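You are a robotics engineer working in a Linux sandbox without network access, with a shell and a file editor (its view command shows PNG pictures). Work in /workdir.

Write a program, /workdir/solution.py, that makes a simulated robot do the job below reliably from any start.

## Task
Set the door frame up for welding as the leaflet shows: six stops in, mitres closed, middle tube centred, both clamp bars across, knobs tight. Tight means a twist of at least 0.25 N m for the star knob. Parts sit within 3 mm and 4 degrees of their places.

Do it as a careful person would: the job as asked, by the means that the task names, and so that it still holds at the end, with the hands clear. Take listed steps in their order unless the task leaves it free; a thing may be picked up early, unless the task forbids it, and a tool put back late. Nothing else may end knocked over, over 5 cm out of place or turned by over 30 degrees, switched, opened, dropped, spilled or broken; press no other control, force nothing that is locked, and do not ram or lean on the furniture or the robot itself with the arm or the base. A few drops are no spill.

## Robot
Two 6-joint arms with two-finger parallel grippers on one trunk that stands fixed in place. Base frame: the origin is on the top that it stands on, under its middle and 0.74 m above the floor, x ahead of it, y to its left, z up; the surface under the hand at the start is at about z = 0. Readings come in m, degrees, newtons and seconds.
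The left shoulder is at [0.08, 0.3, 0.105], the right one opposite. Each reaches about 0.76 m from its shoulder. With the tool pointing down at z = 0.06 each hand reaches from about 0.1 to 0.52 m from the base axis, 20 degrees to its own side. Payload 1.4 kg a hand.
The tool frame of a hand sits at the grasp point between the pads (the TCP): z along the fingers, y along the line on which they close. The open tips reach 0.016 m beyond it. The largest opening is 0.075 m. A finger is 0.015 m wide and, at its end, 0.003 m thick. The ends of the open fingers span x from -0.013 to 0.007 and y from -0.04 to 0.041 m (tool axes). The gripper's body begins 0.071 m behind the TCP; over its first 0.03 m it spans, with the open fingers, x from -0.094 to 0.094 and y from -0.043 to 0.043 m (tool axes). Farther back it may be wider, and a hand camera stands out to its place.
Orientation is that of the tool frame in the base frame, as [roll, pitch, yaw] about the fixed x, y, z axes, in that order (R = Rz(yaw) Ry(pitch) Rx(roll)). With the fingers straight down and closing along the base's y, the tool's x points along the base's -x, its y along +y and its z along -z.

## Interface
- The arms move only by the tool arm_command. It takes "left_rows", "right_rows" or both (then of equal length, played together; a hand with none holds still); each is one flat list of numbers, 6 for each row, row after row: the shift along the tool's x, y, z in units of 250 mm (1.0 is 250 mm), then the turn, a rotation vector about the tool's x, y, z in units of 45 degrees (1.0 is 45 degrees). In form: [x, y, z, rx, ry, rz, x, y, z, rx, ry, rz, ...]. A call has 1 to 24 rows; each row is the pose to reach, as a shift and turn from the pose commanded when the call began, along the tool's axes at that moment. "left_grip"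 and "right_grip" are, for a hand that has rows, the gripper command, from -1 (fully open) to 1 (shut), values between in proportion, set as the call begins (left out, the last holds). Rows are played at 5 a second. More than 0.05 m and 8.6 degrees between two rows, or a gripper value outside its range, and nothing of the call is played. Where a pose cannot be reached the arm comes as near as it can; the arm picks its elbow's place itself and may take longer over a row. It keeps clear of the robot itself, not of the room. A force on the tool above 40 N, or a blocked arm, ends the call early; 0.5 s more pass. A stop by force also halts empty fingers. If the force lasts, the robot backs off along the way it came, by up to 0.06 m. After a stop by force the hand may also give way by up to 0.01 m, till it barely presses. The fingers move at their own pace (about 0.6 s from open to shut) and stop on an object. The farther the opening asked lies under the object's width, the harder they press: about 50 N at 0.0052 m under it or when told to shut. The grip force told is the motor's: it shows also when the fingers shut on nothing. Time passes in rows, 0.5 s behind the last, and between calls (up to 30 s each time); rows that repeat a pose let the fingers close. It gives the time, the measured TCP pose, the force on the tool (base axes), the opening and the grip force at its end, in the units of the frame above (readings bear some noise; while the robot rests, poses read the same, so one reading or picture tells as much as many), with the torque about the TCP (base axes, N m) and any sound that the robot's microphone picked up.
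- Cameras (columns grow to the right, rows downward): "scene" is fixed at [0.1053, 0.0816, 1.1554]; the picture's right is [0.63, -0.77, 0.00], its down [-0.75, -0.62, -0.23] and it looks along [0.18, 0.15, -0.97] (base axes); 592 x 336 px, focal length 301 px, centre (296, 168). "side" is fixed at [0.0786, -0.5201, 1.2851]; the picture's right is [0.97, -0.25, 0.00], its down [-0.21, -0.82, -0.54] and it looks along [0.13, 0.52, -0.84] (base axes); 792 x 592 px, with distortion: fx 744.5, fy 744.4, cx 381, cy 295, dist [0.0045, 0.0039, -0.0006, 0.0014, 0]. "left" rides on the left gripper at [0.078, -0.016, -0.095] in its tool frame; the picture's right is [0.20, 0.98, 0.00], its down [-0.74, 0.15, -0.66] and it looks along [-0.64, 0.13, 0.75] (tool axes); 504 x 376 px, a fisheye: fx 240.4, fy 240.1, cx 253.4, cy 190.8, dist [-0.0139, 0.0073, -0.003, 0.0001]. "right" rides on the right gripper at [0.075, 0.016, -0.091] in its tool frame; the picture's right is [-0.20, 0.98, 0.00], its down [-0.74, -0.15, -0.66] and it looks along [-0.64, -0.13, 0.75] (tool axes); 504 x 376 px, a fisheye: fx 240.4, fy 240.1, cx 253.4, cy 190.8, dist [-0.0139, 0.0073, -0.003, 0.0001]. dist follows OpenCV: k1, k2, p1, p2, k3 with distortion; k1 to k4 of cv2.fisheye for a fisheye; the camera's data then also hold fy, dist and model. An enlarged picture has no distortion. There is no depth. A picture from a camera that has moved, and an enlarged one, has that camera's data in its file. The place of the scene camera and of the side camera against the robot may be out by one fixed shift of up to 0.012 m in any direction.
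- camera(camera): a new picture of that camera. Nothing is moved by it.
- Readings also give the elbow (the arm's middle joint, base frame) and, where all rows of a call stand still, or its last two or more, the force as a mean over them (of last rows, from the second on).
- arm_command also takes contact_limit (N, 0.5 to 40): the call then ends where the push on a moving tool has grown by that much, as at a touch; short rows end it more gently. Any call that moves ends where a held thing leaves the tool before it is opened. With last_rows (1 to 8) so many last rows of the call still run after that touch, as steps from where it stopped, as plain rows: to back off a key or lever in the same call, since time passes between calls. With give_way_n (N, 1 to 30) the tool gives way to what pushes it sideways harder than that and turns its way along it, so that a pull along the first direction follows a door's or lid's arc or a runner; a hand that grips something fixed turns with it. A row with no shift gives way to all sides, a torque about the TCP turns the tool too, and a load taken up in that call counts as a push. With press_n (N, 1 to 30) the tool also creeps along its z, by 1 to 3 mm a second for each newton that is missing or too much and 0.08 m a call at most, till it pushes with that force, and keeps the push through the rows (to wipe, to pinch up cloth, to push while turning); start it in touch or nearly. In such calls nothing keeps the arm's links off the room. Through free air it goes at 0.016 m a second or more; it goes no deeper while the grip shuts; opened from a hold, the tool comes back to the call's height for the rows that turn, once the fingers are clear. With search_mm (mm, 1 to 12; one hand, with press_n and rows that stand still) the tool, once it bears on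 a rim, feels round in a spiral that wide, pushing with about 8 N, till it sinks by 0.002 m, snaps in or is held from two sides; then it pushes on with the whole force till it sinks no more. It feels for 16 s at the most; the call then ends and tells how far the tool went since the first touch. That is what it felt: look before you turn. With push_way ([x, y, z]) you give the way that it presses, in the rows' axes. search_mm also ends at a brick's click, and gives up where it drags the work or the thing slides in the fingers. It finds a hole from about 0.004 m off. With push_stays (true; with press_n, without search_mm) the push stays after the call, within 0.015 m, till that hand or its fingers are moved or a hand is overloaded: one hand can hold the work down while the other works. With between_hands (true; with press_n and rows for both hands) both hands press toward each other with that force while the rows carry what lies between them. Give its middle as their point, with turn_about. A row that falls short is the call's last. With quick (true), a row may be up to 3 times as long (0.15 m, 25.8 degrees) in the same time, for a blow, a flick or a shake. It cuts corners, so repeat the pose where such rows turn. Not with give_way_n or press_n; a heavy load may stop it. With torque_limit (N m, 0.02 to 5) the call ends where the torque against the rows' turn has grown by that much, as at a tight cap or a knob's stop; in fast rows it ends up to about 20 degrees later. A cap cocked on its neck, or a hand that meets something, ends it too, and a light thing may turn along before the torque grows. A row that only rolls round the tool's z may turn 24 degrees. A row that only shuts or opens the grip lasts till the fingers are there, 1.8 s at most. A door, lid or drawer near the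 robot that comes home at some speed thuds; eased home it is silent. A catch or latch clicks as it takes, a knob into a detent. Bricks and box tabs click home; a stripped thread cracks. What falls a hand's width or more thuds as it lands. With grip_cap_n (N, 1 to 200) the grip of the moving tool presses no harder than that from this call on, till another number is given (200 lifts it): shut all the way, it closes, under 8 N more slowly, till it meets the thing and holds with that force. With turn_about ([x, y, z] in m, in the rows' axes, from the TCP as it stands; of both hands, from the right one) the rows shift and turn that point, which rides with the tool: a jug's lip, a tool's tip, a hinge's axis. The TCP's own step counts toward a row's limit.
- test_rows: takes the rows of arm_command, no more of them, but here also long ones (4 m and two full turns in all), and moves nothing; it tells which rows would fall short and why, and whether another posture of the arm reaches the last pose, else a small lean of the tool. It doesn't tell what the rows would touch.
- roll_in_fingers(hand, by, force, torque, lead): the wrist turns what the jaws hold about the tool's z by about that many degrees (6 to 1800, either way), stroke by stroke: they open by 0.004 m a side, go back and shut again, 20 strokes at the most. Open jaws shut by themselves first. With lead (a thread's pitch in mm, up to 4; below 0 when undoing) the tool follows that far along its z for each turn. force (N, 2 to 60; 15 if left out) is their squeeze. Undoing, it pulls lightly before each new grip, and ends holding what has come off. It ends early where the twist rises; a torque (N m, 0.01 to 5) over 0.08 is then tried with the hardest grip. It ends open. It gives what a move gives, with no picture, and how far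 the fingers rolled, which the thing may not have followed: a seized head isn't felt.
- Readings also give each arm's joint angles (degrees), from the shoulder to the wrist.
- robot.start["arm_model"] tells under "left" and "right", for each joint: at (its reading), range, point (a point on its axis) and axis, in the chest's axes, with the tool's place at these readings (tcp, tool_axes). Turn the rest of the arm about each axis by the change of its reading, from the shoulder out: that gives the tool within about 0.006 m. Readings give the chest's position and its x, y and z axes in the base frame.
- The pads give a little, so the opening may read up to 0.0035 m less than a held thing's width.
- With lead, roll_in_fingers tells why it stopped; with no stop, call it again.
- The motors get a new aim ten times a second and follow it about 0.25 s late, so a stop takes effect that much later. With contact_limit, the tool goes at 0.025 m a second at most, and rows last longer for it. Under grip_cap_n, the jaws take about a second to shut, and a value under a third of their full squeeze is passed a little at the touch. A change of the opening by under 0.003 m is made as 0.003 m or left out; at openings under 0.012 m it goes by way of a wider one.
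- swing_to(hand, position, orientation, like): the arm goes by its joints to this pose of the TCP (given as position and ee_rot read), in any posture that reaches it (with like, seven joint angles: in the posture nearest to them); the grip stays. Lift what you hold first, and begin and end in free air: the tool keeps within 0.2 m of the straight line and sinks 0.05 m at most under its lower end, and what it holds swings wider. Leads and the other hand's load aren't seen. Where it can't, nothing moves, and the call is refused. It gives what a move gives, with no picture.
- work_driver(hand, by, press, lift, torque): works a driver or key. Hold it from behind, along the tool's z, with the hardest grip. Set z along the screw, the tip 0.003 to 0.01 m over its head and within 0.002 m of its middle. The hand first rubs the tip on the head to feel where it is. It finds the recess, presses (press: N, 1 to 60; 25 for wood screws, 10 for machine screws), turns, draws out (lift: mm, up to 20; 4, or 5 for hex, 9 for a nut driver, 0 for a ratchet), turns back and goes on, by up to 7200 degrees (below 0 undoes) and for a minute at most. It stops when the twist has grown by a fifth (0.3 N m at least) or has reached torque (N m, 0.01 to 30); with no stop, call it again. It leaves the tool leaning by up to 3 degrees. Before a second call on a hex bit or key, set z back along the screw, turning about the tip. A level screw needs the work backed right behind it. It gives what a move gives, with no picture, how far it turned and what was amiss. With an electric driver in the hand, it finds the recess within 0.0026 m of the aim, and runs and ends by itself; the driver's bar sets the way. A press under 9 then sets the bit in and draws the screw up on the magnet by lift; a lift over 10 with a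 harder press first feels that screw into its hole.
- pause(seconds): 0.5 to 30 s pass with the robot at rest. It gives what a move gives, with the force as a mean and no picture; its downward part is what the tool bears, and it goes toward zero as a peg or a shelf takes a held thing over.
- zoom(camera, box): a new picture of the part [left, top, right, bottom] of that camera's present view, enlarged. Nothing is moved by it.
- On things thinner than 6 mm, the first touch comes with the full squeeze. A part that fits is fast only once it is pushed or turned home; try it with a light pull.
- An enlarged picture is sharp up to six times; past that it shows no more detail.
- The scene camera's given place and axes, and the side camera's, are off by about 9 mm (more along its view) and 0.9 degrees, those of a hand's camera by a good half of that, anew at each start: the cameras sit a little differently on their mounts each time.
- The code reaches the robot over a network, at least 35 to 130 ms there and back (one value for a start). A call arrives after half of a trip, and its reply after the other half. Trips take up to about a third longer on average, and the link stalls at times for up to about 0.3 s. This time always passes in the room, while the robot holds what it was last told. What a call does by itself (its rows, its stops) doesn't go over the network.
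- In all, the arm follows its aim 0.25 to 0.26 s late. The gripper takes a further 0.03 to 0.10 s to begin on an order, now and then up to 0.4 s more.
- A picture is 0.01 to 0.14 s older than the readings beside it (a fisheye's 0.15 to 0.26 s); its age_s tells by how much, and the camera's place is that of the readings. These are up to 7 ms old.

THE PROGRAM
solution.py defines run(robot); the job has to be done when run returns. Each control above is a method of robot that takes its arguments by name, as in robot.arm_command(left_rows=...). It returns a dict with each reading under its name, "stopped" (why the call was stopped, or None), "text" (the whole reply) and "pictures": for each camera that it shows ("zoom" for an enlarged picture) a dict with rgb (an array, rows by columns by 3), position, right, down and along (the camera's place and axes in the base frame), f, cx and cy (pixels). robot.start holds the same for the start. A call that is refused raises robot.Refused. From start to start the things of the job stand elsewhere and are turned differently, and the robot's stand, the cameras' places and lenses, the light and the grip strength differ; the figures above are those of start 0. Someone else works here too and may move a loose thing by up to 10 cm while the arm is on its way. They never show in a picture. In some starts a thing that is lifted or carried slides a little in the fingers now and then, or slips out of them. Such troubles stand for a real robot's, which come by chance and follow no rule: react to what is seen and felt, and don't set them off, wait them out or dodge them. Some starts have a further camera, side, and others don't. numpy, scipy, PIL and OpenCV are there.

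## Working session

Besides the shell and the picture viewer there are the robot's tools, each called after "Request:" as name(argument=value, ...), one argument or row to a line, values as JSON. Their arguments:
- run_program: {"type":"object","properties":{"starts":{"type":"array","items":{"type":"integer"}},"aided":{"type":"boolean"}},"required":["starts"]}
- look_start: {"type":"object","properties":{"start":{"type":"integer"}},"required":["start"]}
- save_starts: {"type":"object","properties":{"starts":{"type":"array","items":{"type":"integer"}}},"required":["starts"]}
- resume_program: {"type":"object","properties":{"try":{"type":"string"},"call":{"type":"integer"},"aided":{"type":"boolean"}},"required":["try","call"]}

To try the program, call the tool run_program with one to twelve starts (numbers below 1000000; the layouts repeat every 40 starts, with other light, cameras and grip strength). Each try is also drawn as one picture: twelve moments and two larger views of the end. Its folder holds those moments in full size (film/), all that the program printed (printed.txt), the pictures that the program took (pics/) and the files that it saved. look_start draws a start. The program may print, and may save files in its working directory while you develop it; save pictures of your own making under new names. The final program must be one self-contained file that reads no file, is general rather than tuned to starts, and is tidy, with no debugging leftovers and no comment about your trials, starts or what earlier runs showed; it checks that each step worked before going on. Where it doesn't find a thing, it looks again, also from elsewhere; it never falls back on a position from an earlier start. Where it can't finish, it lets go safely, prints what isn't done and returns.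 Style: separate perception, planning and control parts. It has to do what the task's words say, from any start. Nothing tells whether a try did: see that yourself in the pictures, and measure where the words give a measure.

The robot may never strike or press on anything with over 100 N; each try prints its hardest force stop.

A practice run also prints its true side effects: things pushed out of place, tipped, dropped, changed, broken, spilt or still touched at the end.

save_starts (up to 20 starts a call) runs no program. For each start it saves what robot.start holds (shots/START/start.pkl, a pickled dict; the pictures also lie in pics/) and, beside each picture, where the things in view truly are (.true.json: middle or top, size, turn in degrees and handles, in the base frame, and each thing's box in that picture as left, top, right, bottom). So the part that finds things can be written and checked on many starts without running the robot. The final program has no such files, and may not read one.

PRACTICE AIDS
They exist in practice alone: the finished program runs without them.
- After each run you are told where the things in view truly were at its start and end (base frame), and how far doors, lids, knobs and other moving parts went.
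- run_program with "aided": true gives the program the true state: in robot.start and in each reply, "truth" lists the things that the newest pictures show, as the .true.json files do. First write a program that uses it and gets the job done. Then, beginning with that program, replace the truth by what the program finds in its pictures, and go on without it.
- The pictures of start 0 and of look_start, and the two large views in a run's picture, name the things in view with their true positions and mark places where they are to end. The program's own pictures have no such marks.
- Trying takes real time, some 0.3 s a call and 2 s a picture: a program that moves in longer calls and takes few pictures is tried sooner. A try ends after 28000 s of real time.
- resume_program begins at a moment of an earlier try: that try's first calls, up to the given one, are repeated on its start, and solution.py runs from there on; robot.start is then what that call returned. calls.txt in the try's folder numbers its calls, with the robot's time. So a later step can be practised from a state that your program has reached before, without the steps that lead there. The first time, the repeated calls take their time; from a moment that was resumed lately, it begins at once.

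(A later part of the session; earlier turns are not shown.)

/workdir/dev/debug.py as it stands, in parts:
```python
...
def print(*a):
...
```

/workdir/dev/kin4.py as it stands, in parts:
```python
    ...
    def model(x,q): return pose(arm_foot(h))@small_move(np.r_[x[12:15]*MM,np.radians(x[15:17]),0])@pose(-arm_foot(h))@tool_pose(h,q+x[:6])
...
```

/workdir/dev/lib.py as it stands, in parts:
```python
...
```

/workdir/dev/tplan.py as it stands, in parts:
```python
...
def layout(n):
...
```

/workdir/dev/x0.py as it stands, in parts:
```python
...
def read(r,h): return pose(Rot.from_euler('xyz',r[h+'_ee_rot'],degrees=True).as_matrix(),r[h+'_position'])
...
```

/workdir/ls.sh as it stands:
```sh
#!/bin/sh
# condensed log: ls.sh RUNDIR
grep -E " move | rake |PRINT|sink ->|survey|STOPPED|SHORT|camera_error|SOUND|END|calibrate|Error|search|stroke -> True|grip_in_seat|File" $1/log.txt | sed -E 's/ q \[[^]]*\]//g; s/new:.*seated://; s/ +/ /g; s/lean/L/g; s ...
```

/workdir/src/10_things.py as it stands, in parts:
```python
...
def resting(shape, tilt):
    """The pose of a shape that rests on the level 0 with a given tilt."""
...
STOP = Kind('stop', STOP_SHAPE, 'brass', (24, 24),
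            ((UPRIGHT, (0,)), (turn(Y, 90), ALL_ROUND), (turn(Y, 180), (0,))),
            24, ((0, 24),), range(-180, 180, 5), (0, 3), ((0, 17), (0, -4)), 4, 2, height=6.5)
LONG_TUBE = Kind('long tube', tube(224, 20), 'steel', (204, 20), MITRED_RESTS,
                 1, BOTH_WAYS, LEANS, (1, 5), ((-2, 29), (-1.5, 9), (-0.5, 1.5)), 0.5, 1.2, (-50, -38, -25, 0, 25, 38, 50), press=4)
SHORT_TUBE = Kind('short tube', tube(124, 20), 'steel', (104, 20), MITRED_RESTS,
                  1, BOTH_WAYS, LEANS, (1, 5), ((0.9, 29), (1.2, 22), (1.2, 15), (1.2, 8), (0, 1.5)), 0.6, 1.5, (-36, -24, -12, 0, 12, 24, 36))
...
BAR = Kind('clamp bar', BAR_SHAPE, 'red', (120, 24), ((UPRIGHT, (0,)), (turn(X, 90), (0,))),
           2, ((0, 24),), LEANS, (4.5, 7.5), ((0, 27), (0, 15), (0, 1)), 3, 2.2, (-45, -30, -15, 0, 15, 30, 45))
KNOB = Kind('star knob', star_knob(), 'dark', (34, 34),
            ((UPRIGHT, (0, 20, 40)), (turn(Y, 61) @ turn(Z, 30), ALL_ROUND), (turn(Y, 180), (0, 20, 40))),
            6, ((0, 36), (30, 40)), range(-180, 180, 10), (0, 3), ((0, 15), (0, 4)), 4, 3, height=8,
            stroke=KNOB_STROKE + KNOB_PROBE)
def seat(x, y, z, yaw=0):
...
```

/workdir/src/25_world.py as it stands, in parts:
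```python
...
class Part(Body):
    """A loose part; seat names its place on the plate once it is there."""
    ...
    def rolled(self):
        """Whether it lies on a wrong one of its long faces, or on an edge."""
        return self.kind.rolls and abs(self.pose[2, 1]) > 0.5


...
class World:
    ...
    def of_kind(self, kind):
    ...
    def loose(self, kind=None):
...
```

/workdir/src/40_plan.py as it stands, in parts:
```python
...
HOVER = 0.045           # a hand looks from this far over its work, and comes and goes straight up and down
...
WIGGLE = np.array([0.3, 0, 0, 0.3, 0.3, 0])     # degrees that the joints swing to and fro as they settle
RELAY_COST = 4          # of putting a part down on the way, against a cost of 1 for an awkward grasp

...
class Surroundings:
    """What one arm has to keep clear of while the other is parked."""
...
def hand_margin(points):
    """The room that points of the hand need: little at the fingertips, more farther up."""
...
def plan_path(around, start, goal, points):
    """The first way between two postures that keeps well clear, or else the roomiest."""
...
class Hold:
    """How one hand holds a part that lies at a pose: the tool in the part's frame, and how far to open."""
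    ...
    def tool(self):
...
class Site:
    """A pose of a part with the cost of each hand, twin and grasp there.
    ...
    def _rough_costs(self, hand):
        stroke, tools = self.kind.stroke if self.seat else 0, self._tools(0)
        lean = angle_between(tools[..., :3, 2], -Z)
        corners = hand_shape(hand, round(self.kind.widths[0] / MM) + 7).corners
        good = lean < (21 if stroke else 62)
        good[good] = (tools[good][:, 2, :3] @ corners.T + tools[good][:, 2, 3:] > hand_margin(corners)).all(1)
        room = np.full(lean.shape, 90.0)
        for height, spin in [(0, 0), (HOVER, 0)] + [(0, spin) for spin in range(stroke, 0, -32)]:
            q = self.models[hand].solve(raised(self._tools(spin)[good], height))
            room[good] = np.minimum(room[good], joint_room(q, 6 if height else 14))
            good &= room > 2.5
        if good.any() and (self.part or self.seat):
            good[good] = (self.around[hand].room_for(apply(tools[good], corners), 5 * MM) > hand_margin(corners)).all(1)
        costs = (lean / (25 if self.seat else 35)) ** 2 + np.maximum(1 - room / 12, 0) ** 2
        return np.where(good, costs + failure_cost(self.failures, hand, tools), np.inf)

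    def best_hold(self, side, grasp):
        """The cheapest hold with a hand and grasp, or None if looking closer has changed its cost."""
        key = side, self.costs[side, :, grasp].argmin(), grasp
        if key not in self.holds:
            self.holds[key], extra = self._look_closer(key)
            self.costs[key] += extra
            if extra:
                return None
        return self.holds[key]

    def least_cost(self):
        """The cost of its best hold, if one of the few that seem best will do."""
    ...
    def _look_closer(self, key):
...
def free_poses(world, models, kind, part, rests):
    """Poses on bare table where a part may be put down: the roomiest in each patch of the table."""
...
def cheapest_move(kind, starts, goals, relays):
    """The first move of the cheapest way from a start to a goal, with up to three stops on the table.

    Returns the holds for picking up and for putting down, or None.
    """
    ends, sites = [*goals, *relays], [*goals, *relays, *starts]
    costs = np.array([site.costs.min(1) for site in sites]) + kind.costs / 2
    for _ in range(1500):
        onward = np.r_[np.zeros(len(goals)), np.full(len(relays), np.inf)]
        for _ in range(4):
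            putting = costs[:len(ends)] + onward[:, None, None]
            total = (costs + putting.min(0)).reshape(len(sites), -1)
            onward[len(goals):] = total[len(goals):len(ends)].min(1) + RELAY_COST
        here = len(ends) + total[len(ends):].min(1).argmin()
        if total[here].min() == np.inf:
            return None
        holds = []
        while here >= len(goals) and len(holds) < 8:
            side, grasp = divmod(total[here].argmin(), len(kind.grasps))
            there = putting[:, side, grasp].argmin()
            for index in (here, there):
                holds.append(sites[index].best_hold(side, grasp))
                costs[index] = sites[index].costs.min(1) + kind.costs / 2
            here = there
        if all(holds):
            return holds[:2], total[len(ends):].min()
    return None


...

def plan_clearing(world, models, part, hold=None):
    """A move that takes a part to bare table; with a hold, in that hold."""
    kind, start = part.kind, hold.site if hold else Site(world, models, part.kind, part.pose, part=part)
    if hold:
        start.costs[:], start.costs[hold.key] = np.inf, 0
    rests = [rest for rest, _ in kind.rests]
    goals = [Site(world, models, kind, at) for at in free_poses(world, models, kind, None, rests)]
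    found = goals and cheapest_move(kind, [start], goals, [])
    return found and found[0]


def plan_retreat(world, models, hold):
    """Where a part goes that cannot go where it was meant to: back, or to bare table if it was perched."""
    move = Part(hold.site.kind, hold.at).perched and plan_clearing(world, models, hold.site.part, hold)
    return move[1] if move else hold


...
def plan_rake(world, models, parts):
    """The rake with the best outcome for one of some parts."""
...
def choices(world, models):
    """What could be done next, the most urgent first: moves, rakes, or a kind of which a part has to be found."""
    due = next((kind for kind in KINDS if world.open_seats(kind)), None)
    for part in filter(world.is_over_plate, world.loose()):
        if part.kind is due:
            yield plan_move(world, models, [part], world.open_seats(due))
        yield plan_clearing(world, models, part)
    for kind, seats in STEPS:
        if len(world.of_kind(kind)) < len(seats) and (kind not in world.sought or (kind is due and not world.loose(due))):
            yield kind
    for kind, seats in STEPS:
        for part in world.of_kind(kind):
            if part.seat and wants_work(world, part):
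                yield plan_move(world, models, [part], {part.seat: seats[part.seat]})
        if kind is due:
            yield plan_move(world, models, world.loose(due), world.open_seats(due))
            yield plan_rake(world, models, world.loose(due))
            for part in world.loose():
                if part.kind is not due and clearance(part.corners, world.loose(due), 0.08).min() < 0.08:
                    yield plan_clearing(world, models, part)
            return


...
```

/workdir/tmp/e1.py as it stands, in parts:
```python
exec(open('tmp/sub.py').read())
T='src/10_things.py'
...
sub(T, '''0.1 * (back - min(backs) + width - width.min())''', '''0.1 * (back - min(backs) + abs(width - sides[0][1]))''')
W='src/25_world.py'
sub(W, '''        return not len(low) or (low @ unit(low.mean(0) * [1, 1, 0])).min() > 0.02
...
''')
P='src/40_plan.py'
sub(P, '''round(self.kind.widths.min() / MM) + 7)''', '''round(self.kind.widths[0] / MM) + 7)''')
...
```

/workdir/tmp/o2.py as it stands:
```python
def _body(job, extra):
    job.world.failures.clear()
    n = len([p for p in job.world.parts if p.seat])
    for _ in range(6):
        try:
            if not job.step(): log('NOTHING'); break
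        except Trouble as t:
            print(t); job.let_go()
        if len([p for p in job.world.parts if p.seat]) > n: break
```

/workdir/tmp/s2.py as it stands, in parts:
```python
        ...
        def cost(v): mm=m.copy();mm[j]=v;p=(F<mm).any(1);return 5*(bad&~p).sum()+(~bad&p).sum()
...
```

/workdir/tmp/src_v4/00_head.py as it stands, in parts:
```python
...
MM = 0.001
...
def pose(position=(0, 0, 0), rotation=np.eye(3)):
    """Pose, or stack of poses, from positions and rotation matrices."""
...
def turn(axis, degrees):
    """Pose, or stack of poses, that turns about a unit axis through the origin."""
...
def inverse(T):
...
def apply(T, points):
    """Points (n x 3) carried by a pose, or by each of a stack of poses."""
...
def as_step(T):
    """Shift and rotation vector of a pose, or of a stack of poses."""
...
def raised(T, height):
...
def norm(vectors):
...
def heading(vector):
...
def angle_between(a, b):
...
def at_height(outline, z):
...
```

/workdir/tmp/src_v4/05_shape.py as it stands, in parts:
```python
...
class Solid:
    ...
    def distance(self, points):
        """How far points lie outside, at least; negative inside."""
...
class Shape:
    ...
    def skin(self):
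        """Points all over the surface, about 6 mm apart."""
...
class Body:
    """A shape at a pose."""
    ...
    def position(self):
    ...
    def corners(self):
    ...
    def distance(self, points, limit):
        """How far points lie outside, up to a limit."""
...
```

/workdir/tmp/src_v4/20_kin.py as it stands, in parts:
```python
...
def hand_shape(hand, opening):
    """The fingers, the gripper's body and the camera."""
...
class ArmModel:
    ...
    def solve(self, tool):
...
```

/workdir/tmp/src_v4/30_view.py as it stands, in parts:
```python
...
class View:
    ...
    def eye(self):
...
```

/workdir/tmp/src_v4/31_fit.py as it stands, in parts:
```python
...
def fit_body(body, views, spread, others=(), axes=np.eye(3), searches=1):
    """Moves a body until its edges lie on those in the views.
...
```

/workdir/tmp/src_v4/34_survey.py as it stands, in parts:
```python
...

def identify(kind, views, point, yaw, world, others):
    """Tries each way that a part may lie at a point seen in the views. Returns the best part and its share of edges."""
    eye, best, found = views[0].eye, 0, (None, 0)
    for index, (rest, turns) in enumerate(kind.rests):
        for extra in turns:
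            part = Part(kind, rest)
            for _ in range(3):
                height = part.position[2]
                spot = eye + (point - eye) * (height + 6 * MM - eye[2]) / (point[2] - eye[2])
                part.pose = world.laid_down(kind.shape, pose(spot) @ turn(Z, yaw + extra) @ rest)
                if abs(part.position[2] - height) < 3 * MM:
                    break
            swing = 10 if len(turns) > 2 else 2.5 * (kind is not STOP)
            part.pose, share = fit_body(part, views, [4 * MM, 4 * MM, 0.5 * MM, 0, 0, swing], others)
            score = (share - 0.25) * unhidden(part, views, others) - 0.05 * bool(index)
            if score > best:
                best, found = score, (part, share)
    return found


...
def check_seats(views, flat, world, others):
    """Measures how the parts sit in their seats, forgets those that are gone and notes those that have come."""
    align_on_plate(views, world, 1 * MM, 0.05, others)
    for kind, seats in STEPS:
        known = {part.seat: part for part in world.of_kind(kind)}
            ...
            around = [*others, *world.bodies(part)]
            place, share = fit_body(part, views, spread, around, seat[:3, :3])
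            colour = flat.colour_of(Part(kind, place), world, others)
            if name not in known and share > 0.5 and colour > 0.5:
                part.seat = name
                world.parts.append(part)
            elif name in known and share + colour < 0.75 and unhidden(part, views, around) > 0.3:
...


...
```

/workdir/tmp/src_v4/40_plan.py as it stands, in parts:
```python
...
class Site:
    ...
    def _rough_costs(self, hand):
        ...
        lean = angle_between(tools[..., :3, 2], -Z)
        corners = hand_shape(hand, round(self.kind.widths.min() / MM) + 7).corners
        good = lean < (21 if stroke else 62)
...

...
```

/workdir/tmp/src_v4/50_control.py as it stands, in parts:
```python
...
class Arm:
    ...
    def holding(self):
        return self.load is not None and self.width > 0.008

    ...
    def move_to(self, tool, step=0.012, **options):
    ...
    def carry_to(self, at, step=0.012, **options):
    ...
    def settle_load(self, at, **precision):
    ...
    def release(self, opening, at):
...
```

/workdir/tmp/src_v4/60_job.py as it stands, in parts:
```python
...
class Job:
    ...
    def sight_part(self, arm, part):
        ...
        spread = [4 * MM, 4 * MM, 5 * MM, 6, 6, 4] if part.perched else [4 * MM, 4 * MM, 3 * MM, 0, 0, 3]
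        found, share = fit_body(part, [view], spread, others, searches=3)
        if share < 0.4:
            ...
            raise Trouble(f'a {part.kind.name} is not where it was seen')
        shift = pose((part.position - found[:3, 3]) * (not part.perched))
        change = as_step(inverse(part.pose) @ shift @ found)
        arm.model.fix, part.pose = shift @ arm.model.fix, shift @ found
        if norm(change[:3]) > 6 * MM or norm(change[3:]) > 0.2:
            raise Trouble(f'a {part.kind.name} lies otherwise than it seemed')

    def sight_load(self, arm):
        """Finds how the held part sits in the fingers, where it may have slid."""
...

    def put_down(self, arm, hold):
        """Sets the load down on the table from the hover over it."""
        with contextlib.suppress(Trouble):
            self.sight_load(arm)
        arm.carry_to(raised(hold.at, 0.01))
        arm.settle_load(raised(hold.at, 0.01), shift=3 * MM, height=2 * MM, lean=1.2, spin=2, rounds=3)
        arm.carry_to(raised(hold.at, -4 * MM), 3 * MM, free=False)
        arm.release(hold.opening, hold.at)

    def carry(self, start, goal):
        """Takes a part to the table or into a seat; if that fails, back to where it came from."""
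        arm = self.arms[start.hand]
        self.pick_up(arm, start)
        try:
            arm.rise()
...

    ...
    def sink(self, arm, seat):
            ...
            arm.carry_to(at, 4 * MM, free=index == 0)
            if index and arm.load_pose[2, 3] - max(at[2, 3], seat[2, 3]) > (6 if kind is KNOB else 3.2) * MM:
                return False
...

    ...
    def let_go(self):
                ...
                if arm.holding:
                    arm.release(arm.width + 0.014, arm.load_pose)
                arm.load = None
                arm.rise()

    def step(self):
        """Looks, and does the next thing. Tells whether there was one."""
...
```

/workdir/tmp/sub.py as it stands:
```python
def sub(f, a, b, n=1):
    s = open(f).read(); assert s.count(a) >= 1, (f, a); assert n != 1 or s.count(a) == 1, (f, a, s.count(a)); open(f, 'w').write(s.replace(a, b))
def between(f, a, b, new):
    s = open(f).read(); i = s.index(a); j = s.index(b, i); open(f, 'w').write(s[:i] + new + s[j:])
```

```bash
cd /workdir && cat > tmp/e2.py <<'EOF'
exec(open('tmp/sub.py').read())
P='src/40_plan.py'
sub(P, '''round(self.kind.widths[0] / MM) + 7)''', '''round(self.kind.widths.min() / MM) + 7)''')
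between(P, 'def plan_clearing(', 'def plan_retreat(', '''def plan_clearing(world, models, part, hold=None, rests=None):
    """A move that takes a part to bare table; with a hold, in that hold."""
    kind, start = part.kind, hold.site if hold else Site(world, models, part.kind, part.pose, part=part)
    if hold:
        start.costs[:], start.costs[hold.key] = np.inf, 0
    rests = rests or [rest for rest, _ in kind.rests]
    goals = [Site(world, models, kind, at) for at in free_poses(world, models, kind, None, rests)]
    found = goals and cheapest_move(kind, [start], goals, [])
    return found and found[0]


def plan_rolling(world, models, part):
    """A move that sets a rolled part on an edge, from which it tips onto a right face."""
    rolled = 90 * np.sign(part.pose[2, 1])
    brinks = [raised(resting(part.shape, turn(X, rolled + tilt)), BRINK_ROOM) for tilt in (-58, 58)]
    return plan_clearing(world, models, part, rests=brinks)


''')
sub(P, '''RELAY_COST = 4 ''', '''BRINK_ROOM = 3 * MM     # a part to be set on an edge is planned this far over the table, which the lower finger may brush
RELAY_COST = 4 ''')
sub(P, '''            yield plan_rake(world, models, world.loose(due))
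''', '''            yield from (plan_rolling(world, models, part) for part in world.loose(due) if part.rolled)
            yield plan_rake(world, models, world.loose(due))
''')
W='src/25_world.py'
sub(W, '''        """Whether it lies on a wrong one of its long faces, or on an edge."""
        return self.kind.rolls and abs(self.pose[2, 1]) > 0.5
''', '''        """Whether it lies on a wrong one of its long faces."""
        return self.kind.rolls and abs(self.pose[2, 1]) > 0.7
''')
S='src/34_survey.py'
sub(S, '''def identify(kind''', '''def fit_any_way(part, views, spread, others, axes=np.eye(3), searches=1):
    """Like fit_body, but a part that rolls, and fits badly as it is thought to lie, is also tried on its other faces."""
    best = fit_body(part, views, spread, others, axes, searches)
    needed = best[1] + 0.08
    for roll in (90, 180, 270) if part.kind.rolls and needed < 0.9 else ():
        at = part.pose @ turn(X, roll)
        at = at @ turn(Y, 180 * (at[2, 2] < -0.5))
        at = raised(at, part.corners[:, 2].min() - Body(part.shape, at).corners[:, 2].min())
        fit = fit_body(Part(part.kind, at), views, spread, others, axes, searches)
        if fit[1] > needed:
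            best, needed = fit, fit[1]
    return best


def identify(kind''')
sub(S, '''            place, share = fit_body(part, views, spread, around, seat[:3, :3])
''', '''            place, share = (fit_body if name in known else fit_any_way)(part, views, spread, around, seat[:3, :3])
''')
sub(S, '''                part.seat = name
''', '''                part.seat = name if place[:3, 1] @ seat[:3, 1] > 0.5 else None
''')
J='src/60_job.py'
sub(J, '''found, share = fit_body(part, [view], spread, others, searches=3)''', '''found, share = fit_any_way(part, [view], spread, others, searches=3)''')
sub(J, '''        shift = pose((part.position - found[:3, 3]) * (not part.perched))
        change = as_step(inverse(part.pose) @ shift @ found)
        arm.model.fix, part.pose = shift @ arm.model.fix, shift @ found
        if norm(change[:3]) > 6 * MM or norm(change[3:]) > 0.2:
''', '''        change = as_step(inverse(part.pose) @ found)
        shift = pose((part.position - found[:3, 3]) * (not part.perched and norm(change[3:]) < 1))
        arm.model.fix, part.pose = shift @ arm.model.fix, shift @ found
        if (part.perched and norm(change[:3]) > 6 * MM) or norm(change[3:]) > 0.2:
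''')
between(J, '''    def put_down(''', '''    def carry(''', '''    def put_down(self, arm, hold):
        """Sets the load down on the table from the hover over it. A finger that is under it is drawn out, and it tips."""
        part, finger_under = arm.load, abs(hold.tool[2, 1]) > 0.7
        with contextlib.suppress(Trouble):
            self.sight_load(arm)
        arm.carry_to(raised(hold.at, 0.01))
        arm.settle_load(raised(hold.at, 0.01), shift=3 * MM, height=2 * MM, lean=1.2, spin=2, rounds=3)
        arm.carry_to(raised(hold.at, -4 * MM - BRINK_ROOM * finger_under), 3 * MM, free=False)
        arm.release(hold.opening, hold.at)
        if finger_under:
            self.world.parts.remove(part)
            arm.move_to(arm.tool @ pose(-0.03 * Z), 6 * MM, free=False)

''')
sub(J, '''> (6 if kind is KNOB else 3.2) * MM:''', '''> {STOP: 8, KNOB: 6}.get(kind, 3.2) * MM:''')
sub(J, '''                    arm.release(arm.width + 0.014, arm.load_pose)
                arm.load = None
''', '''                    arm.release(arm.width + 0.014, arm.load_pose)
                elif arm.load:
                    self.world.parts.remove(arm.load)
                arm.load = None
''')
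sub('src/50_control.py', 'self.width > 0.008', 'self.width > 0.006')
EOF
python3 tmp/e2.py && cat > tmp/t_roll.py <<'EOF'
exec(open('/workdir/dev/tplan.py').read())
rng=np.random.default_rng(int(sys.argv[1]))
for n in map(int,sys.argv[2:]):
    w,ms=layout(n)
    for kind in (LONG_TUBE,SHORT_TUBE,BAR):
        p=w.of_kind(kind)[rng.integers(2)];old=p.pose
        p.pose=pose(at_height(p.position[:2],0))@turn(Z,heading(p.pose[:3,0]))@kind.rests[rng.integers(1,len(kind.rests))][0]
        t0=time.time();m=plan_rolling(w,ms,p)
        if not m: print(n,kind.name,'NONE',p.position);p.pose=old;continue
        a,b=m;h=a.hand;M=ms[h];q=M.solve(raised(a.tool,HOVER));q2=M.solve(raised(b.tool,HOVER));pts=hand_shape(h,round(a.opening/MM)).skin[::4]
        try: plan_path(Surroundings(w,ms,h,p),q,q2,np.r_[pts,apply(inverse(a.grasp),kind.shape.skin[::2])]);ok='path'
        except Trouble: ok='NOPATH'
        print(n,kind.name,h,'t%.1f'%(time.time()-t0),p.position,b.at[:3,3],'lean %d/%d gap %d/%d'%(angle_between(a.tool[:3,2],-Z),angle_between(b.tool[:3,2],-Z),(a.opening-a.width)*1e3+.5,(b.opening-b.width)*1e3+.5),q2.round(),ok,np.isfinite(M.solve(b.tool@pose(-.03*Z))).all(),flush=True)
        p.pose=old
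EOF
python3 tmp/t_roll.py 0 0 1 2 3 25
```

```text
0 y0.25 15 t15/2.3 sL0/0 sL0/0 sL0/0 sL5/5 sR10/10 sL10/10 lL0/0 lL30/30* lL0/0 hL0/0 hL10/10* hL10/10 mL10/10 cL0/0 cR0/0* cL0/0 kL10/10 kL10/10
0 y0.25 15 t13/2.2 sL0/0 sL0/0 sL0/0 sL5/5 sR10/10 sL10/10 lL0/0 lL30/30* lL0/0 hL0/0 hL10/10* hL10/10 mL10/10 cL0/0 cR0/0* cL0/0 kL10/10 kL10/10
1 y0.05 15 t12/2.8 sL0/0 sR0/0 sR0/0 sR5/5 sR30/30 sL15/0* sL35/55 lL0/0 lL0/0* lL0/0 hL10/10 hL10/10 mL0/0 cR10/10 cR20/20 kR10/10 kR0/0* kL0/0
2 y-0.00 15 t5/0.6 sL0/0 sR0/0 sL0/0 sR0/0 sR0/0 sR25/25 lL0/0 lL10/10 hL10/10 hL20/20 mL0/0 cR0/0 cR20/20 kR10/10 kR20/20
3 y-0.15 15 t11/2.8 sR0/0 sR0/0 sR0/0 sR0/0 sR0/0 sR5/5 lL20/20 lL20/20* lR0/0 hR10/10 hL0/0* hR0/0 mR0/0 cR0/0 cR20/20 kR0/0 kR20/20
25 y-0.15 15 t12/2.3 sR0/0 sR0/0 sR0/0 sR0/0 sR5/5 sR15/15 lL20/20 lL10/10* lR0/0 hR10/10 hL0/0* hR0/0 mR30/30 cR10/10 cR10/10 kR0/0 kR0/0
0 long tube left t2.4 [0.41 0.57 0.01] [ 0.48 -0.2   0.02] lean 0/58 gap 16/7 [38. 63. 45. 28. 48. 56.] path True
0 short tube NONE [0.2  0.58 0.01]
0 clamp bar right t12.2 [ 0.15 -0.06  0.01] [ 0.5  -0.02  0.01] lean 0/58 gap 16/11 [ 27.  20. 123. -21.  87.  88.] path True
1 long tube left t2.1 [0.47 0.41 0.01] [0.34 0.52 0.02] lean 0/58 gap 16/7 [-64.  25. 105.  55.  32.  -7.] path True
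1 short tube NONE [0.33 0.32 0.01]
1 clamp bar right t6.2 [ 0.43 -0.26  0.01] [ 0.34 -0.42  0.01] lean 0/58 gap 16/11 [-54.  10. 126.  35.  32.  10.] path True
2 long tube left t5.1 [0.38 0.3  0.01] [0.5  0.48 0.02] lean 0/58 gap 16/7 [-35.  16. 126. -15.  61.  70.] path True
2 short tube left t17.4 [0.21 0.5  0.01] [0.26 0.42 0.02] lean 0/58 gap 16/7 [  8.   7. 130.  56. 147.  15.] path True
2 clamp bar right t13.3 [ 0.46 -0.25  0.01] [ 0.4  -0.42  0.01] lean 0/58 gap 16/11 [-46.  15. 121.  23.  35.  25.] path True
3 long tube left t3.5 [0.42 0.15 0.01] [0.34 0.32 0.02] lean 0/58 gap 16/7 [-37.  12. 124.  55.  33. -13.] path True
3 short tube NONE [0.15 0.13 0.01]
3 clamp bar right t8.5 [ 0.56 -0.48  0.01] [0.48 0.08 0.01] lean 20/60 gap 16/7 [26. 54. 58. 38. 35. 22.] path True
25 long tube left t2.6 [0.55 0.22 0.01] [0.34 0.32 0.02] lean 10/58 gap 16/7 [-39.   0. 136.  39.  32.  -0.] path True
25 short tube NONE [0.2  0.12 0.01]
25 clamp bar right t18.1 [ 0.44 -0.58  0.01] [0.16 0.24 0.01] lean 10/58 gap 16/11 [63. 61. 45. 52. 34. 20.] path True
```

```bash
cd /workdir && sed -i "s/^exec(open('\/workdir\/dev\/tplan.py').read())/exec(open('\/workdir\/dev\/tplan.py').read().split(\"if __name__\")[0])/" tmp/t_roll.py && cat > tmp/t_roll2.py <<'EOF'
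exec(open('/workdir/dev/tplan.py').read().split("if __name__")[0])
w,ms=layout(1)
for kind in (SHORT_TUBE,LONG_TUBE,BAR):
  p=w.of_kind(kind)[0]
  for r in range(1,len(kind.rests)):
    p.pose=pose(at_height(p.position[:2],0))@turn(Z,heading(p.pose[:3,0]))@kind.rests[r][0]
    s=Site(w,ms,kind,p.pose,part=p);print(kind.name,r,np.isfinite(s.costs).sum(),s.least_cost())
    rolled=90*np.sign(p.pose[2,1])
    brinks = [raised(resting(p.shape, turn(X, rolled + tilt)), BRINK_ROOM) for tilt in (-58, 58)]
    F=free_poses(w,ms,kind,None,brinks);G=[Site(w,ms,kind,at) for at in F];print(len(F),sum(np.isfinite(g.costs).sum() for g in G))
    g=min(G,key=lambda g:g.costs.min());key=np.unravel_index(g.costs.argmin(),g.costs.shape)
    for gap in (16,11,7):
        h=Hold(g,key,gap*MM);skin=hand_shape(h.hand,round(h.opening/MM)).skin
        print(gap,h.opening,(apply(h.tool,skin)[:,2]-hand_margin(skin)).min()*1e3,Body(kind.shape,h.at).distance(apply(h.tool,skin),3*MM).min()*1e3, g._look_closer(key)[1])
EOF
python3 tmp/t_roll2.py
```

```text
short tube 1 97 0.1355507285222263
380 12474
16 0.036000000000000004 -2.292162209304772 3.0 1.476881380063837
11 0.031 -0.9673640487217579 3.0 1.476881380063837
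7 0.027 0.09247447974465214 3.0 1.476881380063837
short tube 2 97 0.1355507285222263
380 12474
16 0.036000000000000004 -2.2921622093047684 3.0 1.476881380063836
11 0.031 -0.9673640487217543 3.0 1.476881380063836
7 0.027 0.09247447974465561 3.0 1.476881380063836
long tube 1 48 0.19177460729750373
112 3607
16 0.036000000000000004 -2.292162209304772 3.0 1.476881380063837
11 0.031 -0.9673640487217579 3.0 1.476881380063837
7 0.027 0.09247447974465214 3.0 1.476881380063837
long tube 2 48 0.19177460729750373
112 3607
16 0.036000000000000004 -2.2921622093047684 3.0 1.476881380063836
11 0.031 -0.9673640487217543 3.0 1.476881380063836
7 0.027 0.09247447974465561 3.0 1.476881380063836
clamp bar 1 25 0.11777202555159316
348 18675
16 0.04 -1.9089916661741877 3.0 1.3810887442811919
11 0.035 -0.584193505591177 3.0 1.3810887442811919
7 0.031 0.47564502287523297 3.0 1.3810887442811919
```

```bash
cd /workdir && cat > tmp/e3.py <<'EOF'
exec(open('tmp/sub.py').read())
P='src/40_plan.py'
sub(P, '''    def best_hold(self, side, grasp):
        """The cheapest hold with a hand and grasp, or None if looking closer has changed its cost."""''', '''    def best_hold(self, side, grasp, tolerance=0):
        """The cheapest hold with a hand and grasp, or None if looking closer has raised its cost by over a tolerance."""''')
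sub(P, '''            if extra:
''', '''            if extra > tolerance:
''')
sub(P, '''    for _ in range(1500):
        onward''', '''    for attempt in range(1500):
        onward''')
sub(P, '''sites[index].best_hold(side, grasp))''', '''sites[index].best_hold(side, grasp, attempt / 150))''')
sub(P, 'BRINK_ROOM = 3 * MM', 'BRINK_ROOM = 4 * MM')
EOF
python3 tmp/e3.py; python3 tmp/t_roll.py 0 0 1 2 3 25 4 5 6
```

```text
0 long tube left t4.1 [0.41 0.57 0.01] [ 0.48 -0.2   0.02] lean 0/58 gap 16/11 [38. 63. 44. 28. 48. 56.] path True
0 short tube left t8.5 [0.2  0.58 0.01] [ 0.5  -0.24  0.02] lean 0/58 gap 16/11 [ 52.  53.  65.   6. 109. 102.] path True
0 clamp bar right t4.1 [ 0.15 -0.06  0.01] [ 0.5  -0.24  0.02] lean 0/58 gap 16/11 [-10.  13. 130. -14.  57.  66.] path True
1 long tube left t3.4 [0.47 0.41 0.01] [0.34 0.52 0.02] lean 0/58 gap 16/11 [-61.  -2. 143.   1.  42.  46.] path True
1 short tube left t5.9 [0.33 0.32 0.01] [0.32 0.54 0.02] lean 0/58 gap 16/11 [-67.  34.  92.  66.  33. -14.] path True
1 clamp bar right t3.7 [ 0.43 -0.26  0.01] [ 0.34 -0.42  0.02] lean 0/58 gap 16/11 [-49.  34.  93.  80.  37. -33.] path True
2 long tube left t5.2 [0.38 0.3  0.01] [0.5  0.48 0.02] lean 10/58 gap 16/7 [ -2.  34.  95.  21. 143. -42.] path True
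2 short tube left t5.3 [0.21 0.5  0.01] [0.5  0.52 0.02] lean 0/58 gap 16/11 [ -32.   13.  130.  -17.   64. -108.] path True
2 clamp bar right t3.9 [ 0.46 -0.25  0.01] [ 0.34 -0.52  0.02] lean 0/58 gap 16/11 [-11.  16. 119.  27. 146. -21.] path True
3 long tube left t4.1 [0.42 0.15 0.01] [0.28 0.3  0.02] lean 0/58 gap 16/11 [-33.  22. 114.  85.  45. -51.] path True
3 short tube left t8.8 [0.15 0.13 0.01] [0.34 0.32 0.02] lean 0/58 gap 16/11 [-36.  14. 121.  55.  33. -12.] path True
3 clamp bar right t4.5 [ 0.56 -0.48  0.01] [0.22 0.34 0.02] lean 20/60 gap 16/11 [  68.   50.   70.    9.   52. -105.] path True
25 long tube left t3.5 [0.55 0.22 0.01] [0.34 0.32 0.02] lean 10/58 gap 16/7 [-39.   0. 136.  39.  32.  -0.] path True
25 short tube right t7.5 [0.2  0.12 0.01] [0.22 0.26 0.02] lean 10/58 gap 16/7 [ 67.  31. 103. -13.  80.  78.] path True
25 clamp bar right t4.1 [ 0.44 -0.58  0.01] [ 0.2  -0.68  0.02] lean 10/58 gap 16/11 [-47.  14. 124.   3. 138. -41.] path True
4 long tube left t5.9 [0.39 0.56 0.01] [ 0.26 -0.22  0.02] lean 0/58 gap 16/11 [  62.   28.  109.  -12.   67. -106.] path True
4 short tube left t5.2 [0.34 0.53 0.01] [0.2  0.6  0.02] lean 0/58 gap 16/11 [-93.  21. 111.  52.  32.  -5.] path True
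4 clamp bar right t3.5 [ 0.46 -0.05  0.01] [ 0.34 -0.28  0.02] lean 10/58 gap 16/11 [ 33.  28. 103.  80. 143.  43.] path True
5 long tube left t3.9 [0.39 0.57 0.01] [ 0.46 -0.22  0.02] lean 0/58 gap 16/11 [39. 72. 26. 36. 49. 57.] path True
5 short tube left t5.9 [0.21 0.41 0.01] [ 0.46 -0.28  0.02] lean 0/58 gap 16/11 [50. 59. 55.  9. 81. 84.] path True
5 clamp bar NONE [ 0.56 -0.11  0.01]
6 long tube left t4.7 [0.4  0.05 0.01] [0.3  0.22 0.02] lean 0/58 gap 16/11 [-17.  12. 124.  68.  36. -30.] path True
6 short tube left t6.5 [0.34 0.01 0.01] [0.34 0.28 0.02] lean 0/58 gap 16/11 [-29.   9. 127.  43.  32.   1.] path True
6 clamp bar right t3.6 [ 0.43 -0.49  0.01] [ 0.2  -0.58  0.02] lean 0/58 gap 16/11 [-93.  20. 113.  51.  32.  -5.] path True
```

```bash
cd /workdir && python3 - <<'EOF'
exec(open('tmp/sub.py').read())
sub('src/40_plan.py', '''    return plan_clearing(world, models, part, rests=brinks)
''', '''    return plan_clearing(world, models, part, rests=brinks) or plan_clearing(world, models, part)
''')
sub('src/40_plan.py', '''    """A move that sets a rolled part on an edge, from which it tips onto a right face."""''', '''    """A move that sets a rolled part on an edge, from which it tips onto a right face, or else to a handier place."""''')
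EOF
ls runs/034_start25/*.pkl | tr '\n' ' '; ./ls.sh runs/034_start25 200 | sed -n 14,30p; ./r.sh runs/034_start25 696 tmp/o2.py
```

```text
runs/034_start25/ck_1085.pkl runs/034_start25/ck_115.pkl runs/034_start25/ck_1268.pkl runs/034_start25/ck_1322.pkl runs/034_start25/ck_1568.pkl runs/034_start25/ck_1617.pkl runs/034_start25/ck_168.pkl runs/034_start25/ck_1831.pkl runs/034_start25/ck_206.pkl runs/034_start25/ck_2126.pkl runs/034_start25/ck_2178.pkl runs/034_start25/ck_2364.pkl runs/034_start25/ck_255.pkl runs/034_start25/ck_2611.pkl runs/034_start25/ck_2657.pkl runs/034_start25/ck_295.pkl runs/034_start25/ck_489.pkl runs/034_start25/ck_592.pkl runs/034_start25/ck_661.pkl runs/034_start25/ck_696.pkl runs/034_start25/ck_739.pkl runs/034_start25/ck_792.pkl runs/034_start25/ck_848.pkl runs/034_start25/moves.pkl  322 239 sink -> True
 334 255 survey -> n=15 
 334 256 planned, search refused/ok [0, 1] cpu 1
 334 256 move right stop  [ 382. -617. 21.] L 0 ==> right stop F2 at [ 323. -280. 30.] L 0
 372 279 sink -> True
 385 295 survey -> n=15 
 385 440 planned, search refused/ok [43, 102] cpu 3
 385 440 move right stop  [ 126. -406. 21.] L 5 ==> right stop B4 at [421. -79. 30.] L 5
 440 472 sink -> True
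 455 489 survey -> n=15 
 455 546 planned, search refused/ok [27, 30] cpu 1
 455 546 move right stop  [ 149. -261. 21.] L 15 ==> right stop A3 at [371. -29. 30.] L 15
 501 575 sink -> True
 517 592 survey -> n=15 
 517 592 move left long tube  [381. 161. 10.] L 20 ==> left long tube row 1 at [ 294. -155. 34.] L 20
 584 642 sink -> True
 604 661 survey -> n=15 lon(-51.9 -0.4 0.1|1.2)
2416 solution.py
```

Request:
resume_program(
  try="034_start25",
  call=696,
  aided=true,
)

```text
start 25: the program ran to its end; ended at 879 s after 226 calls; force stops 0; side effects: none; picture: runs/035_start25/film.png
truly, at the start (base frame, m): round stop middle [0.195, -0.029, 0.021], turned -96.0 degrees; round stop middle [0.128, -0.401, 0.021], turned -176.0 degrees; round stop middle [0.202, -0.254, 0.021], turned -78.0 degrees; round stop middle [0.401, -0.379, 0.021], turned -69.0 degrees; round stop middle [0.152, -0.255, 0.021], turned 87.0 degrees; round stop middle [0.382, -0.614, 0.021], turned -95.0 degrees; long frame tube middle [0.546, 0.223, 0.01], turned 41.0 degrees; long frame tube middle [0.386, 0.164, 0.01], turned -88.0 degrees; short frame tube middle [0.33, 0.12, 0.01], turned -90.0 degrees; short frame tube middle [0.199, 0.115, 0.01], turned -92.0 degrees; middle tube middle [0.512, 0.048, 0.01], turned 17.0 degrees; clamp bar middle [0.44, -0.583, 0.006], turned 176.0 degrees; clamp bar middle [0.477, -0.458, 0.006], turned -58.0 degrees; star knob middle [0.289, -0.525, 0.015], turned 109.0 degrees; star knob middle [0.504, -0.357, 0.015], turned -74.0 degrees
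truly, at the end (base frame, m): round stop middle [0.275, -0.075, 0.03], turned -50.0 degrees; round stop middle [0.425, -0.075, 0.03], turned -40.0 degrees; round stop middle [0.275, -0.225, 0.03], turned -47.0 degrees; round stop middle [0.425, -0.225, 0.03], turned -54.0 degrees; round stop middle [0.375, -0.025, 0.03], turned -92.0 degrees; round stop middle [0.325, -0.275, 0.03], turned 56.0 degrees; long frame tube middle [0.403, -0.15, 0.034], turned 90.0 degrees; long frame tube middle [0.298, -0.15, 0.034], turned -90.0 degrees; short frame tube middle [0.33, 0.12, 0.01], turned -90.0 degrees; short frame tube middle [0.199, 0.115, 0.01], turned -92.0 degrees; middle tube middle [0.512, 0.048, 0.01], turned 17.0 degrees; clamp bar middle [0.44, -0.583, 0.006], turned 176.0 degrees; clamp bar middle [0.477, -0.458, 0.006], turned -58.0 degrees; star knob middle [0.289, -0.525, 0.015], turned 109.0 degrees; star knob middle [0.504, -0.357, 0.015], turned -74.0 degrees; door frame leaflet middle [0.655, -0.206, 0.133], turned -92.0 degrees
a long tube lies otherwise than it seemed
```

```bash
cd /workdir && cut -c1-200 runs/035_start25/log.txt | head -90; ls runs/035_start25
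```

```text
  644  707   seats s80/100 s81/92 s95/22 s77/100 s76/100 s91/47 l85/100
  644  707  survey -> n=15 new: longt[538,225,10] short[325,116,10] short[194,109,10] middl[507,44,10] clamp[476,-461,6] clamp[440,-586,6] stark[503,-361,14] stark[289,-530,14] seated: lon(-51.9 -0.4 
  644  714  planned, search refused/ok [0, 7] cpu 2
  644  714  move left long tube None at [538. 225.  10.] lean 10 gap 16 q [11. 47. 60. 64. 99. 49.] ==> left long tube None at [200. -80.  10.] lean 10 gap 16 q [ 70.  26.  94.  47.  88. -21.]
  651  715   set_opening -> 36.0 w 36.0
  660  719   fit#1 long tube share 0.60 moved [-2.2  5.2 -2.9  0.   0.   0.4]
  660  719   fit#2 long tube share 0.79 moved [-4.5  2.9 -2.   0.   0.   0.2]
  660  719   fit#3 long tube share 0.55 moved [-4.1  3.4 -2.8  0.  -0.   0.3]
  660  719   fit#4 long tube share 0.56 moved [-4.   4.  -3.9  0.   0.   0.4]
  660  719  PRINT a long tube lies otherwise than it seemed
  673  724   anchor -> left [ 0.02 -0.12  0.07 -0.83 -0.11 -0.08] None
  673  735   seats s80/100 s81/93 s95/23 s77/100 s75/100 s92/51 l84/100
  673  735  survey -> n=15 new: longt[536,223,8] seated: lon(-51.9 -0.4 0.1|1.1)
  673  773  planned, search refused/ok [3, 35] cpu 9
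  673  773  move left long tube None at [536. 223.   8.] lean 10 gap 16 q [ 9. 51. 52. 67. 99. 47.] ==> left long tube None at [340. 280.  17.] lean 58 gap 7 q [ 39.  11. 135.  24. 150.  -2.]
  687  774   set_opening -> 36.0 w 36.0
  697  778   fit#5 long tube share 0.87 moved [-2.   5.3 -0.6  0.   0.   0.2]
  699  779   move_to -> err [-2.6 -3.   2.1  0.   0.3 -0.5] F [6.1, -2.2, 1.0]
  703  782   settle -> True err [-0.4 -1.  -0.9 -0.  -0.2 -0.3] F [6.6, -1.6, 0.8]
  704  783   move_to -> err [-5.1 -0.6 -3.3  0.   0.9 -0.1] F [-4.5, 1.6, 0.9]
  709  787   settle -> True err [ 0.2 -0.7  0.  -0.2 -0.2  0.1] F [-1.0, -0.1, -0.1]
  711  788   set_opening -> 0.0 w 19.4
  718  792   fit#6 long tube share 0.89 moved [ 0.5  1.4 -0.6  0.1  0.1 -0.2]
  720  793   move_to -> err [-1.9  0.8 -5.2 -1.   0.9  0.4] F [-0.1, 0.6, 0.0]
  723  796   settle -> False err [-1.6 -1.4 -2.  -1.1  0.5 -0. ] F [1.2, -1.2, -2.1]
  725  797   move_to -> err [ 0.3  2.   6.1  1.5 -0.  -0. ] F [-1.0, -0.9, 3.7]
  727  798   set_opening -> 27.0 w 27.4
  729  799   move_to -> err [ 1.8  0.1  3.4  0.3 -0.5  0.3] F [0.1, 0.7, -2.1]
  740  803   anchor -> left [ 0.07  0.12 -0.15  0.13 -0.01 -0.03] None
  740  822   seats s81/100 s82/92 s95/21 s77/100 s77/100 s91/49 l4/0 l83/100
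  740  822  survey -> n=15 new: longt[339,275,10] seated: lon(-51.9 -0.4 0.1|1.2)
  740  827  planned, search refused/ok [0, 5] cpu 2
  740  827  move left long tube None at [339. 275.  10.] lean 0 gap 16 q [  8.  10. 118.  49.  92. -25.] ==> left long tube None at [200. -80.  10.] lean 0 gap 16 q [ 72.  36.  81.  60.  92. -20.]
  750  828   set_opening -> 36.0 w 36.5
  758  831   fit#7 long tube share 0.75 moved [-2.7  4.5 -1.8  0.   0.  -0.5]
  758  831   fit#8 long tube share 0.57 moved [-3.   4.9 -3.1  0.   0.  -0.6]
  758  831   fit#9 long tube share 0.50 moved [ 2.3  1.4 -1.5  0.   0.  -0.7]
  758  831   fit#10 long tube share 0.55 moved [-0.3  3.3 -3.1  0.   0.  -0.6]
  760  832   move_to -> err [ 0.2 -2.4  1.4  0.1  0.3 -0.6] F [0.4, -1.1, 1.4]
  762  833   settle -> True err [-1.  -0.  -1.   0.1  0.4 -0.2] F [-0.8, 0.3, 1.7]
  763  834   move_to -> err [-0.7 -0.1  0.7 -0.1 -0.  -0. ] F [-0.1, 0.3, 1.8]
  763  834   settle -> True err [-0.7 -0.1  0.7 -0.1 -0.  -0. ] F [-0.1, 0.3, 1.8]
  765  835   set_opening -> 0.0 w 19.7
  772  839   fit#11 long tube share 0.73 moved [ 0.5  0.6 -1.2  1.9 -0.   0.3]
  774  840   move_to -> err [-2.   1.  -2.9  0.7  0.  -0.4] F [1.1, -4.7, -2.0]
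  775  841   settle -> True err [-0.6  1.4 -1.3 -0.   0.  -0.1] F [1.0, -3.2, -1.0]
  777  842   move_to -> err [-0.7  0.8  4.   0.   0.2 -0.1] F [-0.7, -0.2, 4.1]
  779  843   set_opening -> 36.0 w 35.5
  792  848   anchor -> left [ 0.08 -0.12  0.12 -0.   -0.   -0.02] None
  792  859   seats s79/100 s81/92 s95/20 s77/100 s76/100 s91/49 l84/100
  792  859  survey -> n=15 new: longt[203,-80,10] seated: lon(-51.9 -0.4 0.1|1.1)
  792  859  move right long tube None at [203. -80.  10.] lean 0 gap 16 q [ 59.   7. 121.  51.  89. -30.] ==> right long tube row 4 at [ 400. -154.   34.] lean 0 gap 16 q [ 20.  23.  95.  62.  89. 111
  796  860   set_opening -> 36.0 w 35.8
  807  864   fit#12 long tube share 0.79 moved [ 0.8  4.1  2.5  0.   0.  -0.4]
  807  864   fit#13 long tube share 0.60 moved [ 1.1  0.  -0.6  0.   0.  -0.5]
  807  864   fit#14 long tube share 0.52 moved [ 1.1  0.2 -0.5  0.   0.  -0.5]
  807  864   fit#15 long tube share 0.53 moved [ 1.6  2.3 -2.6  0.   0.  -0.6]
  809  865   move_to -> err [ 0.6  1.8 -0.4 -0.1  0.1 -0.2] F [0.3, -0.8, 1.1]
  809  865   settle -> True err [ 0.6  1.8 -0.4 -0.1  0.1 -0.2] F [0.3, -0.8, 1.1]
  810  866   move_to -> err [-0.5  0.4 -1.5 -0.1 -0.2  0.1] F [-0.5, -0.2, 1.2]
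  810  866   settle -> True err [-0.5  0.4 -1.5 -0.1 -0.2  0.1] F [-0.5, -0.2, 1.2]
  812  867   set_opening -> 0.0 w 19.7
  822  871   fit#16 long tube share 0.79 moved [ 0.3  1.4 -1.5 -1.  -0.3  0.5]
  822  872   fit#17 plate share 0.77 moved [-0.6  1.2  0.7  0.2  0.   0.1]
  822  872   sink 
  824  873    move_to -> err [-1.9 -0.1 -4.5 -0.8  0.5  0.3] F [3.8, 2.2, -0.8]
  836  884      fit#18 plate share 0.78 moved [ 0.4 -0.2 -1.1 -0.2 -0.1  0.1]
  836  884     settle -> True err [-0.2  0.3  0.2  0.2 -0.5 -0. ] F [0.1, 0.0, -1.6]
  836  884    guide -> TRUTH right long_tube true-believed [ 0.2 -0.4  0.9] yaw 0.0 tool [-0.4  0.2 -0.9] at [50.8  0.4 39.1] lean 1
  838  885    move_to -> err [-0.   0.6 -1.2  0.1 -0.2 -0. ] F [-0.5, 0.6, -0.2]
  857  902      fit#19 plate share 0.80 moved [ 0.2  0.3  0.3 -0.  -0.1 -0. ]
  861  905     settle -> False err [-0.2 -0.7 -1.   0.1 -0.5  0. ] F [0.6, -0.1, -1.2]
  861  905    guide -> TRUTH right long_tube true-believed [-0.3 -0.4  0.1] yaw -0.0 tool [-0.4 -0.3 -0.1] at [51.3 -0.6 17.9] lean 1
  862  906    move_to -> err [ 0.3 -0.  -0.3 -0.  -0.1  0. ] F [-0.3, 0.0, 0.0]
  862  907      fit#20 plate share 0.80 moved [-0.1 -0.2 -0.  -0.   0.1 -0. ]
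  870  914      fit#21 plate share 0.81 moved [-0.2  0.2  0.1  0.1  0.  -0. ]
  871  916      fit#22 plate share 0.81 moved [ 0.  -0.1 -0.  -0.1 -0.   0. ]
  872  918      fit#23 plate share 0.80 moved [ 0.  -0.2  0.  -0.  -0.  -0. ]
  872  918     settle -> True err [ 0.3  0.3 -1.1  0.  -0.1  0. ] F [1.0, 0.9, -2.1]
  872  918    guide -> TRUTH right long_tube true-believed [ 0.3 -0.3  0.6] yaw -0.0 tool [-0.3  0.3 -0.6] at [52.7  0.3 10.4] lean 1
  872  918   sink -> True
  874  919   set_opening -> 36.0 w 35.5
  876  920   move_to -> err [-3.9  1.7  3.  -0.1  0.5  0.4] F [-6.3, -0.7, -1.0]
  877  921   move_to -> err [ 0.9 -0.1 -1.7  0.1 -0.  -0.1] F [5.1, 0.7, 0.7]
  879  922  END real 122 cpu 36
calls.txt
ck_707.pkl
ck_735.pkl
ck_822.pkl
ck_859.pkl
film
film.png
log.txt
moves.pkl
pics
printed.txt
sheet00.jpg
sheet01.jpg
solution.py
```

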